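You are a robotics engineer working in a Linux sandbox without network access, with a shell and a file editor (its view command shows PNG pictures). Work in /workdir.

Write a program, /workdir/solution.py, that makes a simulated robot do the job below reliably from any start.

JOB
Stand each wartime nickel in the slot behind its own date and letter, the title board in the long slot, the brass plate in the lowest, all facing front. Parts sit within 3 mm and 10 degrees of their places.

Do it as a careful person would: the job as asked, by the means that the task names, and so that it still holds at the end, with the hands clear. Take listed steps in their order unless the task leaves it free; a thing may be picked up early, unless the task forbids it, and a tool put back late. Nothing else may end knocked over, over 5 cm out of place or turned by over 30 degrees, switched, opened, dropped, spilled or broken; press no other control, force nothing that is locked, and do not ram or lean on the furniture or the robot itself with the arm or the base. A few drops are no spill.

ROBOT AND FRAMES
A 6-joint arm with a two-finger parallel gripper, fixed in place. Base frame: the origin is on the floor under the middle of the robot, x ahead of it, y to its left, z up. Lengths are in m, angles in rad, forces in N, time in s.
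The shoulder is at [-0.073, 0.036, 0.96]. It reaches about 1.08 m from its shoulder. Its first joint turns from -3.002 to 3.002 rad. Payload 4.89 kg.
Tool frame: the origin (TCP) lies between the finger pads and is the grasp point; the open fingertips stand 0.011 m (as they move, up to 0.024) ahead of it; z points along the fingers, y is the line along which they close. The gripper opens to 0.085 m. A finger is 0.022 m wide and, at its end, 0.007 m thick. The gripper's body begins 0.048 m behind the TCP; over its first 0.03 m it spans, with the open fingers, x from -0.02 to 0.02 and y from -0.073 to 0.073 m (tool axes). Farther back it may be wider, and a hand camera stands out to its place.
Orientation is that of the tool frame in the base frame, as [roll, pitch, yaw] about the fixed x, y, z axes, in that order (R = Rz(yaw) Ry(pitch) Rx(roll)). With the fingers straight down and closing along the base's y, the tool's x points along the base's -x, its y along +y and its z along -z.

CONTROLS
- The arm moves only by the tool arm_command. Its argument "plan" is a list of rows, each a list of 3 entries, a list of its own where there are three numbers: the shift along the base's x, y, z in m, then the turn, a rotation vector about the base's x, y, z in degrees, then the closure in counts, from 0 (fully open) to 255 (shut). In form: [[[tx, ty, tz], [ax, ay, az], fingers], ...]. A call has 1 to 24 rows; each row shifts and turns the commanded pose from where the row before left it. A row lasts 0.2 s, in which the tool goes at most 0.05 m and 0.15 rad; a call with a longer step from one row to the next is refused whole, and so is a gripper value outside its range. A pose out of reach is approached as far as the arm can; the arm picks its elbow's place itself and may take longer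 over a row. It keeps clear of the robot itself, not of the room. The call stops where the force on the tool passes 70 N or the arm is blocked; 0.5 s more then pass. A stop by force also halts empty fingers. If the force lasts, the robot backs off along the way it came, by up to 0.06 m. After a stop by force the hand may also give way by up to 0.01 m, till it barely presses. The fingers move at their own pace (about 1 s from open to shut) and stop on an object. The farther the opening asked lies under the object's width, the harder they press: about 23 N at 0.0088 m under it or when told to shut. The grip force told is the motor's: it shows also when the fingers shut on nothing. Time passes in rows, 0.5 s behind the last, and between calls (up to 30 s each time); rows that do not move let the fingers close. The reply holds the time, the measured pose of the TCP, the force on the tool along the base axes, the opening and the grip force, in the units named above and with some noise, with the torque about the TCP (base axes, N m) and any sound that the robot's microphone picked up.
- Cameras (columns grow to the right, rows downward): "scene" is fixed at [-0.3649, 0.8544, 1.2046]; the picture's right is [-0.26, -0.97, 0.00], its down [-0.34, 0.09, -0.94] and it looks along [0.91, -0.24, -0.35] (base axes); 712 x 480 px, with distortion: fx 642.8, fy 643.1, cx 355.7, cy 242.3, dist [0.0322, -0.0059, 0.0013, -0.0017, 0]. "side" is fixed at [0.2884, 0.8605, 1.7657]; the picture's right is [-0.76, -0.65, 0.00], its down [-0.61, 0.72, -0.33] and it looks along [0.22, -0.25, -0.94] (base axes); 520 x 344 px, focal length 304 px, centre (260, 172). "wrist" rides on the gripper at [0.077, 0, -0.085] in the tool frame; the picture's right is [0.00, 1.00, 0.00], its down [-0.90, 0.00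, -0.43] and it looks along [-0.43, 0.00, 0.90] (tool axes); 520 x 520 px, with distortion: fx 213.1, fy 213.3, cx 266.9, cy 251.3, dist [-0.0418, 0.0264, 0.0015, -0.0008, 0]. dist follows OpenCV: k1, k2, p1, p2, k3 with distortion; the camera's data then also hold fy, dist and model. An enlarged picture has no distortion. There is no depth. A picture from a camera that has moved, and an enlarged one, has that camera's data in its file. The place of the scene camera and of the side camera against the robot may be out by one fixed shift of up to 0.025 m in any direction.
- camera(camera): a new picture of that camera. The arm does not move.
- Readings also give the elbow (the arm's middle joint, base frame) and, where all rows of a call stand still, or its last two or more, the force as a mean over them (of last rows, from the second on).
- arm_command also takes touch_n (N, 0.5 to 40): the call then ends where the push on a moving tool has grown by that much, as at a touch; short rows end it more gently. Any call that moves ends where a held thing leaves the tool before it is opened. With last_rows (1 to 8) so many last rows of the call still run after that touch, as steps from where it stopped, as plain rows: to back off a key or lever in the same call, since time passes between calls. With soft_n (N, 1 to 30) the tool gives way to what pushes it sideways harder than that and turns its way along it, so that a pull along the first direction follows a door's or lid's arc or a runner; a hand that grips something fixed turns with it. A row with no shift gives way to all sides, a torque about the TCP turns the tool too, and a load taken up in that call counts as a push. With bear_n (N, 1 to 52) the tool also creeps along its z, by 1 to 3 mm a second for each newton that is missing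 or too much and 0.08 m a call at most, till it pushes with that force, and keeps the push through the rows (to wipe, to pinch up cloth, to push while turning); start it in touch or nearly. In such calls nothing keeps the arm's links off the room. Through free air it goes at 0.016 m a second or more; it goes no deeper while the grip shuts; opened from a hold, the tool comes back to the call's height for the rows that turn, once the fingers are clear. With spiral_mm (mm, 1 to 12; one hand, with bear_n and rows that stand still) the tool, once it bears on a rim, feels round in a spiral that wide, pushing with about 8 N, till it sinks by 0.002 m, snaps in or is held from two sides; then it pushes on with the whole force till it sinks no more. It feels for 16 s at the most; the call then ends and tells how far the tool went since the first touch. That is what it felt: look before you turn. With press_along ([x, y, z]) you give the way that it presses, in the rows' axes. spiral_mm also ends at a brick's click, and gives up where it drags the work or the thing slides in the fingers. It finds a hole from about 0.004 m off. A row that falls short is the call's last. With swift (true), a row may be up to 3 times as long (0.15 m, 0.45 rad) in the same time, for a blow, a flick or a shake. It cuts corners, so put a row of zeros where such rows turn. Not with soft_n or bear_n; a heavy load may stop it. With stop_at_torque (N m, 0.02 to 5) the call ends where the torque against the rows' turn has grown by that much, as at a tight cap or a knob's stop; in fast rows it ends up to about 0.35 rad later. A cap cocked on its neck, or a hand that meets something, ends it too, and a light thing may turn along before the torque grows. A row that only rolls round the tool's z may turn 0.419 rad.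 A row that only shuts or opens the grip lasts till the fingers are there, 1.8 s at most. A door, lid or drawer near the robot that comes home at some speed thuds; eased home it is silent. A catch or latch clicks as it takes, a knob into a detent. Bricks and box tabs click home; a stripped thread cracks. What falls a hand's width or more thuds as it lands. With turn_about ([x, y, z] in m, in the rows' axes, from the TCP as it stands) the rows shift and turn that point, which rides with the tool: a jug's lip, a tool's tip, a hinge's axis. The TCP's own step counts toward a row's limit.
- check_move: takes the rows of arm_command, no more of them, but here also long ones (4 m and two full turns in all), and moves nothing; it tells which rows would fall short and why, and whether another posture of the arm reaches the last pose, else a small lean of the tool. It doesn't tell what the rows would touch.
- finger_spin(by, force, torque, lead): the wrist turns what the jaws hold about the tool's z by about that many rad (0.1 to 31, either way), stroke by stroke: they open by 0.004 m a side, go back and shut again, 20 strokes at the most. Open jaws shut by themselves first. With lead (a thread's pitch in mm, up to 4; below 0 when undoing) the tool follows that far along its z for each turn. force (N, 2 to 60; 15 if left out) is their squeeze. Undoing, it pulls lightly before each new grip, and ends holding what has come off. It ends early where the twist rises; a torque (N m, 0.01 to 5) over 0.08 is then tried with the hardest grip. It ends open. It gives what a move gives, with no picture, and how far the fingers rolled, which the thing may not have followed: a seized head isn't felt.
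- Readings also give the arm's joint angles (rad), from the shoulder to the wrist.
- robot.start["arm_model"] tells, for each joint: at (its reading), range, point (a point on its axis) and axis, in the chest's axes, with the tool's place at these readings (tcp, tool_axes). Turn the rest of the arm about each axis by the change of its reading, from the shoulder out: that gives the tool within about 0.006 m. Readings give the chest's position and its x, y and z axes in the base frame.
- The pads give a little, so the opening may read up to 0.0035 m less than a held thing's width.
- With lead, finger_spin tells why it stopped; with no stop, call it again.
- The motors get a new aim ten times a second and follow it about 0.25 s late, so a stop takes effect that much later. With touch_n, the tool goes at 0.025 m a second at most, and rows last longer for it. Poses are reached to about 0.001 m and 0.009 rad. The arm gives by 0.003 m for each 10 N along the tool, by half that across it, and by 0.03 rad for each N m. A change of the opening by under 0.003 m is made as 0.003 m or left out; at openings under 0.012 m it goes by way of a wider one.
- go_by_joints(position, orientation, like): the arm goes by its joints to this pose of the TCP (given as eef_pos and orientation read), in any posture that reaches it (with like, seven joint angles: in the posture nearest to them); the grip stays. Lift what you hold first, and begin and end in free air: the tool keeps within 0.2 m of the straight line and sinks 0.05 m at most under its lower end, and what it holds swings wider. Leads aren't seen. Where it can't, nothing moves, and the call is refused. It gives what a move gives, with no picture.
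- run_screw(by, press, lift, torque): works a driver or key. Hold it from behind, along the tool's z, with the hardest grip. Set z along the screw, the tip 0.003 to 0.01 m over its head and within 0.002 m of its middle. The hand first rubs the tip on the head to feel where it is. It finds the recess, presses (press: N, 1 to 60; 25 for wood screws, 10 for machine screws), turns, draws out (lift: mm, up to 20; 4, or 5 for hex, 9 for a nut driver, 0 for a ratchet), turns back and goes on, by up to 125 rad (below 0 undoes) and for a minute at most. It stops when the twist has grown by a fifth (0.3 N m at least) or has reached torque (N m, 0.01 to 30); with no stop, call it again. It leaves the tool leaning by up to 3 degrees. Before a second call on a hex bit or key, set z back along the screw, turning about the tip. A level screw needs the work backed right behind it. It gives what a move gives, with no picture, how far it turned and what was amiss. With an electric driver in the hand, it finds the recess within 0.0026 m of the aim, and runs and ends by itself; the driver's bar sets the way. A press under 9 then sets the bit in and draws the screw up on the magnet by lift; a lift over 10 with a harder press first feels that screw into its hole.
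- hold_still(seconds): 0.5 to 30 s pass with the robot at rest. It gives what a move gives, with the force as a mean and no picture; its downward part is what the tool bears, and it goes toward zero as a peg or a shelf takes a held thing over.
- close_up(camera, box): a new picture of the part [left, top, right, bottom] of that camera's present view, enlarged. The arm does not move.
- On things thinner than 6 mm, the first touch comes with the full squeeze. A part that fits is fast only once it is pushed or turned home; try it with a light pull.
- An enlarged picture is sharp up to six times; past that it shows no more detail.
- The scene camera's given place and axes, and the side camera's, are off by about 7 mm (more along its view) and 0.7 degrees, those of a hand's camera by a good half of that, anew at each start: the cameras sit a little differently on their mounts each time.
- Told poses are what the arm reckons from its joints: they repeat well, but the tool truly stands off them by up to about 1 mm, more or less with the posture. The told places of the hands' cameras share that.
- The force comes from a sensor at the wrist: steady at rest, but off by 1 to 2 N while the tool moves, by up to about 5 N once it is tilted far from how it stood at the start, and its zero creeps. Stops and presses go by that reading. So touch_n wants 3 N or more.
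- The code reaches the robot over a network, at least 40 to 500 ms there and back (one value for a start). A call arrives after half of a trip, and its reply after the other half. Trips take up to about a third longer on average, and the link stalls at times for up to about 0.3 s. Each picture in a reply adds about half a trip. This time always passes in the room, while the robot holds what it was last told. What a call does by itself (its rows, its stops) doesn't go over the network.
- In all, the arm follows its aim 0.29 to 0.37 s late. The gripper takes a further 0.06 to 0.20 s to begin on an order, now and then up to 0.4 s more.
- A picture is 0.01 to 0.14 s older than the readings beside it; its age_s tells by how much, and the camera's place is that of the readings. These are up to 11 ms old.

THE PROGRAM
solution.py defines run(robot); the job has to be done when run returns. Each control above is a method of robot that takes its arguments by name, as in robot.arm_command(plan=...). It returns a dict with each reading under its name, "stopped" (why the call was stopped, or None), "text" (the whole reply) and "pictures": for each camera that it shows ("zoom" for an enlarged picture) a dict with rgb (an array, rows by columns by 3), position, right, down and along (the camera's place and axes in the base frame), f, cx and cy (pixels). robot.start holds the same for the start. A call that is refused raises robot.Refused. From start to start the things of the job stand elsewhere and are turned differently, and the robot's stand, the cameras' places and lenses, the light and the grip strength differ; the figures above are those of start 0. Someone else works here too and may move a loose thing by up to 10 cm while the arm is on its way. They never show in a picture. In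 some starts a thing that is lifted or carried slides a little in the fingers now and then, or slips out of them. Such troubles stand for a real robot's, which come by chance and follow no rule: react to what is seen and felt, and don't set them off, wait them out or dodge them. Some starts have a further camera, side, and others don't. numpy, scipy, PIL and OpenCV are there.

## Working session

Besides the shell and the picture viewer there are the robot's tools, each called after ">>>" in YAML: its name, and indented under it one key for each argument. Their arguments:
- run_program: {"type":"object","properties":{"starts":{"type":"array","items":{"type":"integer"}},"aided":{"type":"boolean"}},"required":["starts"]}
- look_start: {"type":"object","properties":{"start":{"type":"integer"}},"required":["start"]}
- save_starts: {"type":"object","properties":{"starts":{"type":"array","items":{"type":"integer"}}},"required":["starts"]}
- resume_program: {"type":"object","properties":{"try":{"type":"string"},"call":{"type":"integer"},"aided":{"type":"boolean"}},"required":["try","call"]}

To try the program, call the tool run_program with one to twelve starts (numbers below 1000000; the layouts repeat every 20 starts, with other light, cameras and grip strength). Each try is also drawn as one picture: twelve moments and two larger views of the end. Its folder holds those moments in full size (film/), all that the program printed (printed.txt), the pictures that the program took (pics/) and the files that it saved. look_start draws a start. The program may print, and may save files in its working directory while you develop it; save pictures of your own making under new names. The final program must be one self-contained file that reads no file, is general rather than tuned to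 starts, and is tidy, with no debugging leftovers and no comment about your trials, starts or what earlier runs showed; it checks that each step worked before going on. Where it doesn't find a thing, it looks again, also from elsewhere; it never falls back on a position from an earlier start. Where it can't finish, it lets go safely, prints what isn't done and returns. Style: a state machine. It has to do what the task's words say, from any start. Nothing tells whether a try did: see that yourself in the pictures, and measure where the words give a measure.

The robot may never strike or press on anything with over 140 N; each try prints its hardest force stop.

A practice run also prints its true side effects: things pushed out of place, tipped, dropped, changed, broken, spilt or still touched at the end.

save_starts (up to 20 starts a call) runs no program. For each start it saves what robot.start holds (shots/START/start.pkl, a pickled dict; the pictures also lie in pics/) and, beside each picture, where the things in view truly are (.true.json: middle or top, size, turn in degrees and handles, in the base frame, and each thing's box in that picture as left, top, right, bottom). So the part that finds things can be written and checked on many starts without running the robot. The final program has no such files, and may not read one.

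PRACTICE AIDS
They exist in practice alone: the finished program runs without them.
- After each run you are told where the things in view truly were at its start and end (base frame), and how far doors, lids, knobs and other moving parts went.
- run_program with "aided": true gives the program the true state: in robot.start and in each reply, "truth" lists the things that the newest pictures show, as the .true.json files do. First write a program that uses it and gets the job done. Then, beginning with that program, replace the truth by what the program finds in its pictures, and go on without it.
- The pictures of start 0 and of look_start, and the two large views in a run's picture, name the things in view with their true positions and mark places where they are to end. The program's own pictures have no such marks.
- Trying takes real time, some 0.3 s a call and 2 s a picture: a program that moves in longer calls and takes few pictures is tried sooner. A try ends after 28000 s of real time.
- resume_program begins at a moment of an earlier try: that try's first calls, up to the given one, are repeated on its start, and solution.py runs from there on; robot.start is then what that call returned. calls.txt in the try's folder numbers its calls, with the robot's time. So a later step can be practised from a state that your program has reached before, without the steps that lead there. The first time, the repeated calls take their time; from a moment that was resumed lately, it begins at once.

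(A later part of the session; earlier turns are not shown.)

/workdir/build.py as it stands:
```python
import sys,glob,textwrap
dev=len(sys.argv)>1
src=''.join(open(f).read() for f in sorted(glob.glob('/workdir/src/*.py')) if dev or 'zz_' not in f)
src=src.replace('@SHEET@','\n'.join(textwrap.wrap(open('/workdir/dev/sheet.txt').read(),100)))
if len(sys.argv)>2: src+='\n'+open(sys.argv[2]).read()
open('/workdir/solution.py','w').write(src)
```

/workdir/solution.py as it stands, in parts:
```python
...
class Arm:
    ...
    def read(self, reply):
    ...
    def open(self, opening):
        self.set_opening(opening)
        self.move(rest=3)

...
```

```bash
cd /workdir && cp -r src old/src_v10 && cat src/b_vision.py src/b_vision2.py
```

```text
# ---------------------------------------------------------------- seeing

TONES = {"white": lambda rgb: rgb.min(axis=2),
         "gold": lambda rgb: rgb[..., 0],
         "dark": lambda rgb: 255 - (rgb[..., 0] + rgb[..., 1]) / 2,
         "etched": lambda rgb: 255 - rgb[..., 0],
         "dull": lambda rgb: 255 + rgb[..., 2] - rgb[..., 0],
         "paper": lambda rgb: rgb[..., 1]}


class View:
    """An enlarged picture of the hand camera, whose told place is corrected by mount."""

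    def __init__(self, picture, mount):
        self.rgb = picture["rgb"].astype(np.float32)
        axes = np.column_stack([picture["right"], picture["down"], picture["along"]])
        self.told = pose(picture["position"], Rotation.from_matrix(axes).as_matrix())
        self.lens = np.array([[picture["f"], 0, picture["cx"] - 0.5],
                              [0, picture["f"], picture["cy"] - 0.5], [0, 0, 1]])
        self.tones = {}
        self.set_mount(mount)

    def set_mount(self, mount):
        self.camera = nudged(self.told, mount)
        self.eye = self.camera[:3, 3]
        self.matrix = self.lens @ inverse(self.camera)[:3]

    def project(self, points):
        image = np.asarray(points) @ self.matrix[:, :3].T + self.matrix[:, 3]
        return image[..., :2] / np.maximum(image[..., 2:], 1e-6)

    def shows(self, points):
        pixels = self.project(points)
        return ((pixels > 1) & (pixels < np.array(self.rgb.shape[1::-1]) - 2)).all(axis=-1)

    def on_level(self, point, height):
        """Where the line of sight through the point crosses that height."""
        ray = point - self.eye
        return self.eye + ray * (height - self.eye[2]) / ray[2]

    def ground(self, height):
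        """The picture's corners on the level plane at that height."""
        rows, cols = self.rgb.shape[:2]
        pixels = np.array([[0, 0, 1], [cols, 0, 1], [cols, rows, 1], [0, rows, 1]])
        rays = pixels @ np.linalg.inv(self.matrix[:, :3]).T
        rays /= np.linalg.norm(rays, axis=1, keepdims=True)
        return self.eye + rays * (height - self.eye[2]) / np.minimum(rays[:, 2:], -0.45)

    def facing(self, plane):
        ray = self.eye - plane[:3, 3]
        return float(ray @ plane[:3, 2] / np.linalg.norm(ray))

    def pitch_at(self, point):
        return float((point - self.eye) @ self.camera[:3, 2] / self.lens[0, 0])

    def flatten(self, plane, shape, pitch, tone):
        """The plane as seen square on, and the map from those pixels to the plane's x, y, 1."""
        if tone not in self.tones:
            self.tones[tone] = np.ascontiguousarray(TONES[tone](self.rgb))
        grid = np.array([[pitch, 0, -pitch * (shape[1] - 1) / 2],
                         [0, -pitch, pitch * (shape[0] - 1) / 2], [0, 0, 1]])
        flat = cv2.warpPerspective(self.tones[tone], self.matrix @ plane[:, [0, 1, 3]] @ grid,
                                   (int(shape[1]), int(shape[0])),
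                                   flags=cv2.INTER_LINEAR | cv2.WARP_INVERSE_MAP,
                                   borderMode=cv2.BORDER_REPLICATE)
        return without_sheen(flat, pitch, tone), grid


def on_plane(plane, grid, pixels):
    pixels = np.asarray(pixels, float)
    return carry(plane, (pixels @ grid[:, :2].T + grid[:, 2]) * [1, 1, 0])


def likeness(flat, pattern):
    """Correlation with the pattern at each shift; patches without contrast score nothing."""
    shape = pattern.shape
    centred = pattern - pattern.mean()
    product = cv2.matchTemplate(flat, centred / np.linalg.norm(centred), cv2.TM_CCORR)
    inner = np.s_[:product.shape[0], :product.shape[1]]
    mean = cv2.boxFilter(flat, -1, shape[::-1], anchor=(0, 0))[inner]
    square = cv2.sqrBoxFilter(flat, -1, shape[::-1], anchor=(0, 0))[inner]
    return product / np.sqrt((np.maximum(square - mean ** 2, 0) + 4) * pattern.size)


def peaks(scores, least, count):
    tops = (scores >= cv2.dilate(scores, np.ones((7, 15), np.uint8))) & (scores > least)
    rows, cols = np.nonzero(tops)
    best = np.argsort(-scores[rows, cols])[:count]
    return [(float(scores[rows[k], cols[k]]), np.array([cols[k], rows[k]])) for k in best]


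class Sighting:
    """Points of a thing, in its own frame, and the pixels at which a view shows them."""

    def __init__(self, view, lettering, points, pixels, score):
        self.view, self.lettering = view, lettering
        self.points, self.pixels, self.score = points, pixels, score

    def misfit(self, frame):
        return (self.view.project(carry(frame, self.points)) - self.pixels).ravel()


def sight(view, frame, lettering, reach):
    """Finds the lettering within reach of where a thing at that frame would show it."""
    plane = frame @ lettering.place
    facing = view.facing(plane)
    if facing < 0.2 or not view.shows(plane[:3, 3]):
        return None
    native = view.pitch_at(plane[:3, 3])
    pitch = max(0.3 * MM, 0.8 * native)
    pattern = lettering.picture(pitch, max(0.7, 0.6 * native / math.sqrt(facing) / pitch))
    margin = int(reach / pitch) + 3
    flat, grid = view.flatten(plane, np.array(pattern.shape) + 2 * margin, pitch, lettering.tone)
    _, score, _, shift = cv2.minMaxLoc(likeness(flat, pattern))
    if score < 0.4:
        return None
    warp = np.array([[1, 0, shift[0]], [0, 1, shift[1]]], np.float32)
    try:
        score, warp = cv2.findTransformECC(
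            pattern, flat, warp, cv2.MOTION_AFFINE,
            (cv2.TERM_CRITERIA_COUNT | cv2.TERM_CRITERIA_EPS, 30, 1e-4), None, 3)
    except cv2.error:
        return None
    spots = corners([0.6, 0.6 * (lettering is not PLATE_EDGE), 0])[::2, :2] * pattern.shape[::-1]
    spots += (np.array(pattern.shape[::-1]) - 1) / 2
    found = on_plane(plane, grid, spots @ warp[:, :2].T + warp[:, 2])
    ends = np.array([[0, 0], [1, 0], [1, 1], [0, 1]]) * pattern.shape[::-1]
    whole = view.shows(on_plane(plane, grid, ends @ warp[:, :2].T + warp[:, 2])).all()
    if score < 0.7 or not whole or np.abs(warp[:, :2] - np.eye(2)).max() > 0.45:
        return None
    return Sighting(view, lettering, on_plane(lettering.place, grid, spots + margin),
                    view.project(found), score)


def sight_all(views, frame, prints, reach):
    found = (sight(view, frame, lettering, reach) for view in views for lettering in prints)
    return [sighting for sighting in found if sighting]


def solve(sightings, prior, spread):
    """The frame that fits the sightings, within about spread (own axes) of the prior."""
    def misfit(change):
        frame = nudged(prior, change * spread)
        return np.concatenate([s.misfit(frame) / 0.3 for s in sightings] + [change])
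    change = least_squares(misfit, np.zeros(6), loss="soft_l1", f_scale=2.0, max_nfev=40).x
    return nudged(prior, change * spread)


def track(views, frame, prints, spread, reach, least=1):
    """Refines a thing's frame on its prints. Gives the frame and the sightings, or None."""
    prior, sightings = frame, []
    for window in (reach, min(reach, 4 * MM), 1.5 * MM):
        sightings = sight_all(views, frame, prints, window)
        if len(sightings) < least:
            return None
        frame = solve(sightings, prior, spread)
    sightings = [s for s in sightings if np.abs(s.misfit(frame)).max() < 2.5]
    return (frame, sightings) if len(sightings) >= least else None


def reading(sightings):
    """The views in which the sightings are of lettering."""
    return [s.view for s in sightings if s.lettering is not PLATE_EDGE]


def date_scores(view, frame, lettering):
    """How well the last digit and the letter printed there agree with each date."""
    plane, width, tone = frame @ lettering.place, lettering.size[0], lettering.tone
    pitch, scores = 0.4 * MM, []
    blur = max(0.7, 0.7 * view.pitch_at(plane[:3, 3]) / pitch)
    for date in DATES:
        pattern = Print(DATE_INK[date], width, plane, tone).picture(pitch, blur)
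        flat, _ = view.flatten(plane, np.array(pattern.shape) + 4, pitch, tone)
        cuts = np.round(np.array([0.52, 0.74, 1.0]) * pattern.shape[1]).astype(int)
        scores.append(np.mean([likeness(flat[:, a:b + 4], pattern[:, a:b]).max()
                               for a, b in zip(cuts, cuts[1:])]))
    return np.array(scores)


def read_holder(view, frame):
    """The date on the holder at that frame, or None where it is in doubt."""
    scores = date_scores(view, frame, holder_prints(None)[0])
    second, best = np.sort(scores)[-2:]
    return DATES[scores.argmax()] if best > 0.8 and best - second > 0.025 else None


def stand_guesses(view, level, by_slots):
    """Scored frames of a stand on a table at that level, from its dark slots or bright labels."""
    pitch = 2 * MM
    if by_slots:
        spots, pattern = LABELS + LABEL_TO_SLOT, np.pad(np.full((4, 27), -1.0), 3)
    else:
        spots, pattern = LABELS, np.pad(np.pad(np.full((4, 19), -0.4), 2) + 1, 2)
    pattern = cv2.GaussianBlur(np.float32(pattern), (0, 0), 0.7)
    middle = (np.array(pattern.shape[::-1]) - 1) / 2
    height = level + spots[:, 2].mean()
    ground = view.ground(height)
    guesses = []
    for yaw in np.arange(0, 180, 6) * DEG:
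        local = carry(inverse(upright([0, 0, height], yaw)), ground)
        plane = upright([0, 0, height], yaw) @ pose((local.min(0) + local.max(0)) / 2)
        flat, grid = view.flatten(plane, np.ptp(local, axis=0)[1::-1] / pitch + 30, pitch, "paper")
        scores = likeness(flat, pattern)
        near = np.pad(cv2.dilate(scores, np.ones((5, 5), np.uint8)), 1)
        to_plane = np.linalg.inv(view.matrix @ plane[:, [0, 1, 3]] @ grid)
        for (_, pixel), flip in itertools.product(peaks(scores, 0.55, 8), (0, math.pi)):
            point = on_plane(plane, grid, pixel + middle)
            spread = carry(upright([0, 0, 0], yaw + flip), spots)
            origins = np.array([view.on_level(point, level + z) for z in spots[:, 2]]) - spread
            image = view.project(origins[:, None] + spread) @ to_plane[:, :2].T + to_plane[:, 2]
            cells = np.round(image[..., :2] / image[..., 2:] - middle).astype(int) + 1
            cells = np.clip(cells, 0, np.array(near.shape[::-1]) - 1)
            support = np.maximum(near[cells[..., 1], cells[..., 0]] - 0.3, 0).sum(axis=1)
            guesses.append((support.max(), upright(origins[support.argmax()], yaw + flip)))
    guesses.sort(key=lambda guess: -guess[0])
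    return [guess for guess in guesses[:3] if guess[0] > 1.2]


def standing_guesses(view, lettering, height):
    """Frames of upright parts, their middle at that height, that would show this lettering."""
    pitch = 0.9 * MM
    pattern = lettering.picture(pitch, 0.9)
    middle = (np.array(pattern.shape[::-1]) - 1) / 2
    level = height + lettering.place[2, 3]
    ground = view.ground(level)
    guesses = []
    for yaw in np.arange(0, 360, 10) * DEG:
        axes = upright([view.eye[0], view.eye[1], level], yaw)
        local = carry(inverse(axes), ground)
        depth = max(local[:, 1].min(), 0.3 * (view.eye[2] - level))
        while depth < local[:, 1].max():
            span = min(np.ptp(local[:, 0]), 2.4 * depth)
            centre = np.clip((local[:, 0].min() + local[:, 0].max()) / 2, -span / 4, span / 4)
            plane = axes @ pose([centre, depth, 0]) @ FACE
            slack = 0.04 * (view.eye[2] - level) + 4 * MM
            shape = np.array(pattern.shape) + [2 * slack / pitch, span / pitch]
            flat, grid = view.flatten(plane, shape, pitch, lettering.tone)
            for score, pixel in peaks(likeness(flat, pattern), 0.55, 4):
                point = view.on_level(on_plane(plane, grid, pixel + middle), level)
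                if view.shows(point):
                    frame = upright(point, yaw) @ pose(-lettering.place[:3, 3])
                    guesses.append((score, frame))
            depth *= 1.08
    return best_apart(guesses)


def best_apart(guesses, count=12):
    kept = []
    for _, frame in sorted(guesses, key=lambda guess: -guess[0]):
        if len(kept) < count and all(distance(frame, other) > 20 * MM for other in kept):
            kept.append(frame)
    return kept



# ---------------------------------------------------------------- seeing a part that has fallen

COIN_RADIUS = 10.6 * MM
COIN_HEIGHT = -2 * MM
OVER_KNOWN = 0.5
ROUGH = np.array([1 * MM, 1 * MM, 1 * MM, 0.7 * DEG, 1 * DEG, 1 * DEG])


def shades(rgb):
    """Redness, yellowness and brightness of each pixel, all as logarithms."""
    logs = np.log(cv2.GaussianBlur(rgb, (0, 0), 0.8) + 4)
    return np.dstack([logs[..., 0] - logs[..., 1], logs[..., 1] - logs[..., 2], logs.mean(axis=2)])


def shade_of(view, frame, kind):
    """The shade of a part's front."""
    plane = frame @ pose([0, -kind.size[1] / 2, kind.size[2] / 5]) @ FACE
    spots = np.mgrid[-0.4:0.4:9j, -0.25:0.25:5j, 0:1].reshape(3, -1).T * kind.size[[0, 2, 1]]
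    return np.median(sample(shades(view.rgb), view.project(carry(plane, spots))[None])[0], axis=0)


def sample(image, pixels):
    return cv2.remap(image, np.ascontiguousarray(pixels, np.float32), None, cv2.INTER_LINEAR)


class Wireframe:
    """Short strokes along a part's edges and coin rims, each with the two faces that meet there."""

    def __init__(self, kind):
        strokes = []
        for a, b, c in ((0, 1, 2), (2, 1, 0)):
            for first, second, step in itertools.product((-1, 1), (-1, 1), np.arange(-3.5, 4) / 8):
                along, side, face = np.eye(3)[a], first * np.eye(3)[c], second * np.eye(3)[b]
                middle = (along * step + (side + face) / 2) * kind.size
                strokes.append((middle, along, face, side, kind.size[a] / 8))
        for sign, angle in itertools.product((-1, 1), np.arange(12) * 30 * DEG):
            if kind is HOLDER:
                face, spoke = sign * np.eye(3)[1], np.array([math.cos(angle), 0, math.sin(angle)])
                middle = face * kind.size / 2 + UP * COIN_HEIGHT + COIN_RADIUS * spoke
                strokes.append((middle, np.cross(face, spoke), face, 0 * face, 10 * MM))
        middles, alongs, self.faces, self.sides, self.weights = map(np.array, zip(*strokes))
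        self.middles, self.on_coin = middles, ~self.sides.any(axis=1)
        self.points = np.vstack([middles, middles + alongs * MM]).astype(np.float32)
        inner = np.mgrid[-0.4:0.4:6j, 0:1, -0.4:0.4:4j].reshape(3, -1).T * kind.size
        self.inner = inner.astype(np.float32)
        self.outer = 1.6 * self.inner[np.abs(inner / kind.size).max(axis=1) > 0.39]

    def strengths(self, eyes):
        """How much each stroke counts, for eyes given in the part's frame."""
        face = eyes @ self.faces.T - (self.middles * self.faces).sum(axis=1)
        side = eyes @ self.sides.T - (self.middles * self.sides).sum(axis=1)
        edge = np.array([0, 1, 0.3])[(face > 0).astype(int) + (side > 0)]
        coin = np.clip(2.5 * face / np.linalg.norm(eyes, axis=1, keepdims=True), 0, 1)
        return np.where(self.on_coin, coin, edge) * self.weights


class Evidence:
    """What one view shows of a part: edges, its colour and coins. Known things count less."""

    def __init__(self, view, part, known):
        self.view = view
        self.known = np.array([frame[:3, 3] for frame, _ in known]).reshape(-1, 3)
        self.free = np.ones(view.rgb.shape[:2], np.float32)
        for frame, size in known:
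            outline = view.project(carry(frame, corners(size + 2 * MM)))
            if np.abs(outline).max() < 5000:
                cv2.fillConvexPoly(self.free, cv2.convexHull(outline.astype(np.int32)), 0)
        weight = np.maximum(self.free, OVER_KNOWN * (part.kind is HOLDER))
        self.shades = shades(view.rgb)
        across, down = (cv2.Sobel(self.shades * np.float32([2, 2, 1]), -1, *order, scale=1 / 8)
                        for order in ((1, 0), (0, 1)))
        xx, yy, xy = (product.sum(axis=2) for product in (across ** 2, down ** 2, across * down))
        size = np.sqrt(xx + yy) + 1e-6
        slant = np.dstack([yy - xx, -2 * xy]) * (weight / (size * (size + 0.035)))[..., None]
        self.edges = [cv2.GaussianBlur(slant, (0, 0), blur) * gain
                      for blur, gain in ((5, 3), (2.5, 1.7), (0.6, 1))]
        self.colour = None
        if part.kind is not HOLDER:
            red, yellow, light = np.moveaxis(self.shades - part.shade.astype(np.float32), 2, 0)
            if part.kind is TITLE:
                match = np.minimum((0.17 - red - yellow) / 0.1, (1.0 - light) / 0.3)
            else:
                match = np.minimum((yellow - red + 0.22) / 0.1,
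                                   (light + 0.7 + 1.5 * np.maximum(yellow, 0)) / 0.3)
            self.colour = cv2.GaussianBlur(np.clip(match, -1, 1) * self.free, (0, 0), 4)

    def coins(self):
        """Frames of holders that would show the coins in this view, each in both its slants."""
        grey = np.clip((self.shades[..., 2] - 2) * 70, 0, 255).astype(np.uint8)
        found = []
        for region in cv2.MSER_create(3, 60, 6000, 0.5).detectRegions(grey)[0]:
            hull = cv2.convexHull(region)
            spread = np.cov(region.T) + np.eye(2) / 12
            area = 4 * math.pi * math.sqrt(max(np.linalg.det(spread), 0))
            if len(hull) < 8 or len(region) < 0.985 * area:
                continue
            rays = np.c_[region, np.ones(len(region))] @ np.linalg.inv(self.view.matrix[:, :3]).T
            rays /= np.linalg.norm(rays, axis=1, keepdims=True)
            (_, minor, major), axes = np.linalg.eigh(np.cov(rays.T))
            ray, ratio = rays.mean(axis=0), math.sqrt(minor / major)
            centre = self.view.eye + ray * COIN_RADIUS / (2 * math.sqrt(major))
            aside = np.linalg.norm(np.cross(self.known - self.view.eye, ray), axis=1)
            if (ratio > 0.18 and aside.min(initial=1) > 8 * MM
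                    and all(np.linalg.norm(centre - other) > 8 * MM for other, _ in found)):
                found += [(centre, ratio * ray + sign * math.sqrt(1 - ratio ** 2) * axes[:, 1])
                          for sign in (-1, 1)]
        return [facing_frame(centre + back * HOLDER.size[1] / 2, back) for centre, back in found]

    def pixels(self, frames, points):
        matrices = (self.view.matrix @ frames).astype(np.float32)
        image = points @ matrices[:, :, :3].transpose(0, 2, 1) + matrices[:, None, :, 3]
        return image[..., :2] / np.maximum(image[..., 2:], 1e-3)

    def tint(self, frame, wireframe):
        """How well the part's colour fills its face at that frame."""
        if self.colour is None:
            return 1
        return sample(self.colour, self.pixels(frame[None], wireframe.inner)).mean()

    def agreement(self, frames, wireframe, level):
        """For each frame, how well the part there explains the view, and how much of it shows."""
        middles, ends = np.split(self.pixels(frames, wireframe.points), 2, axis=1)
        across, down = np.moveaxis(ends - middles, 2, 0)
        slant = sample(self.edges[level], middles)
        along = ((slant[..., 0] * (across ** 2 - down ** 2) + slant[..., 1] * 2 * across * down)
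                 / (across ** 2 + down ** 2 + 0.05))
        eyes = np.einsum("nij,ni->nj", frames[:, :3, :3], self.view.eye - frames[:, :3, 3])
        strengths = wireframe.strengths(eyes)
        score = (np.maximum(along, -0.1) * strengths).sum(axis=1)
        if self.colour is not None:
            inside = sample(self.colour, self.pixels(frames, wireframe.inner)).mean(axis=1)
            around = sample(self.colour, self.pixels(frames, wireframe.outer))
            open_to_view = np.abs(eyes[:, 1]) / np.linalg.norm(eyes, axis=1) + 0.15
            score += ((inside - np.maximum(around, 0).mean(axis=1)) * open_to_view
                      * strengths.sum(axis=1) * (1.0, 0.5, 0.2)[level])
        return score, strengths.sum(axis=1)


def facing_frame(position, back):
    """A frame at the position whose y runs along back."""
    across = np.cross(back, UP + [0.01, 0.02, 0])
    across /= np.linalg.norm(across)
    return pose(position, np.column_stack([across, back / np.linalg.norm(back),
                                           np.cross(across, back) / np.linalg.norm(back)]))


def outline_guesses(evidence, kind, near):
    """Many rough frames for the part, from the coins or from the patches of its colour."""
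    if kind is HOLDER:
        coins = [frame for seen in evidence for frame in seen.coins()
                 if -0.035 < frame[2, 3] - near[2] < 0.12]
        return [[frame @ turn([0, spin * DEG, 0]) @ pose(-UP * COIN_HEIGHT)
                 for spin in range(0, 360, 10)] for frame in coins]
    cells = near + np.mgrid[-0.16:0.16:65j, -0.16:0.16:65j, -0.02:0.1:25j].reshape(3, 65, -1).T
    votes = sum(sample(cv2.GaussianBlur(np.maximum(seen.colour, 0), (0, 0), kind.size[2] * 400),
                       seen.view.project(cells)) ** 0.5 for seen in evidence).ravel()
    best = np.argsort(-votes)[:3000:10]
    centres = best_apart([(votes[k], pose(cells.reshape(-1, 3)[k])) for k in best], 3)
    backs = [math.sin(slope) * heading(yaw) + math.cos(slope) * UP
             for slope in np.arange(1, 92, 15) * DEG
             for yaw in np.linspace(0, math.tau, 1 + int(24 * math.sin(slope)), endpoint=False)]
    spins = np.array([turn([0, spin * DEG, 0]) for spin in range(0, 180, 12)])
    return [list(facing_frame(centre[:3, 3], back) @ spins) for centre in centres for back in backs]


def swayed(frame, lettering):
    """The frame swung and rolled in many ways about the middle of its lettering."""
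    pivot, angles = pose(lettering.place[:3, 3]), np.arange(-40, 41, 10) * DEG
    return [frame @ pivot @ turn(UP * yaw) @ turn([0, roll, 0]) @ inverse(pivot)
            for yaw, roll in itertools.product(angles, repeat=2)]


def fit_outline(evidence, kind, groups):
    """The frame whose outline best agrees with the views, and its score; from groups of guesses."""
    wireframe, chance = Wireframe(kind), np.random.default_rng(0)

    def scores(frames, level):
        sums = sum(np.array(seen.agreement(frames.reshape(-1, 4, 4), wireframe, level))
                   for seen in evidence)
        return (sums[0] / sums[1]).reshape(frames.shape[:-2])

    def changed(frames, changes):
        steps = np.tile(np.eye(4), (*changes.shape[:-1], 1, 1))
        steps[..., :3, 3] = changes[..., :3]
        steps[..., :3, :3] = Rotation.from_rotvec(
            changes[..., 3:].reshape(-1, 3)).as_matrix().reshape(*changes.shape[:-1], 3, 3)
        return frames @ steps

    frames = np.array([group[k] for group in groups
                       for k in np.argsort(-scores(np.array(group), 0))[:3]])
    size = np.r_[[1, 1, 1], 2.5 / kind.size[[2, 0, 0]]] * (2 if kind is TITLE else 1)
    for level, count, spread in ((0, 24, 4), (1, 12, 2), (2, 4, 1), (2, 4, 0.4)):
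        frames = frames[np.argsort(-scores(frames, level))[:count]]
        if spread == 1 and kind is HOLDER:
            frames = np.vstack([frames @ spin for spin in QUARTER_TURNS])
        for shrink in np.geomspace(1, 0.35, 7):
            changes = chance.normal(size=(len(frames), 40, 6)) * size * spread * MM * shrink
            order = np.argsort(-scores(changed(frames[:, None], changes), level), axis=1)
            best = np.take_along_axis(changes, order[:, :4, None], axis=1)
            frames = changed(frames, best.mean(axis=1))
    final = scores(frames, 2)
    return frames[final.argmax()], float(final.max())


def orient(views, part, frame):
    """Tells front from back and top from bottom, by the lettering or else by the turn before.

    Gives the frame and the views that show the lettering.
    """
    same = [frame @ spin @ flip for spin in part.kind.spins for flip in HALF_TURNS]
    seen = [sum(s.score for s in sight_all(views, option, part.prints, 4 * MM)) for option in same]
    if max(seen) > 0:
        frame = same[np.argmax(seen)]
    else:
        frame = min(same[:2] if part.kind is HOLDER else same,
                    key=lambda option: angle_between(option, part.last)
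                    + 3 * max(view.facing(option @ FACE) for view in views))
    frame, sightings = track(views, frame, part.marks, ROUGH, 5 * MM) or (frame, [])
    return frame, reading(sightings)
```

```bash
cd /workdir && awk 'length>100' src/[a-f]*.py; python3 build.py && python3 -c "
import ast,re
s=open('solution.py').read(); t=ast.parse(s)
names=[n.id for n in ast.walk(t) if isinstance(n,ast.Name)]+[n.attr for n in ast.walk(t) if isinstance(n,ast.Attribute)]
import collections; c=collections.Counter(names)
for n in ast.walk(t):
    if isinstance(n,(ast.FunctionDef,ast.ClassDef)) and c[n.name]==0 and not n.name.startswith('__'): print('unused',n.name)
for n in t.body:
    if isinstance(n,ast.Assign):
        for x in n.targets:
            if isinstance(x,ast.Name) and c[x.id]<2: print('unused const',x.id)
print(len(s.splitlines()), 'open(' in s.replace('.open(','').replace('def open(',''), 'truth' in s, 'dbg' in s)
"
```

```text
unused const SHEET_PITCH
unused const LABEL_SIZE
1973 False False False
```

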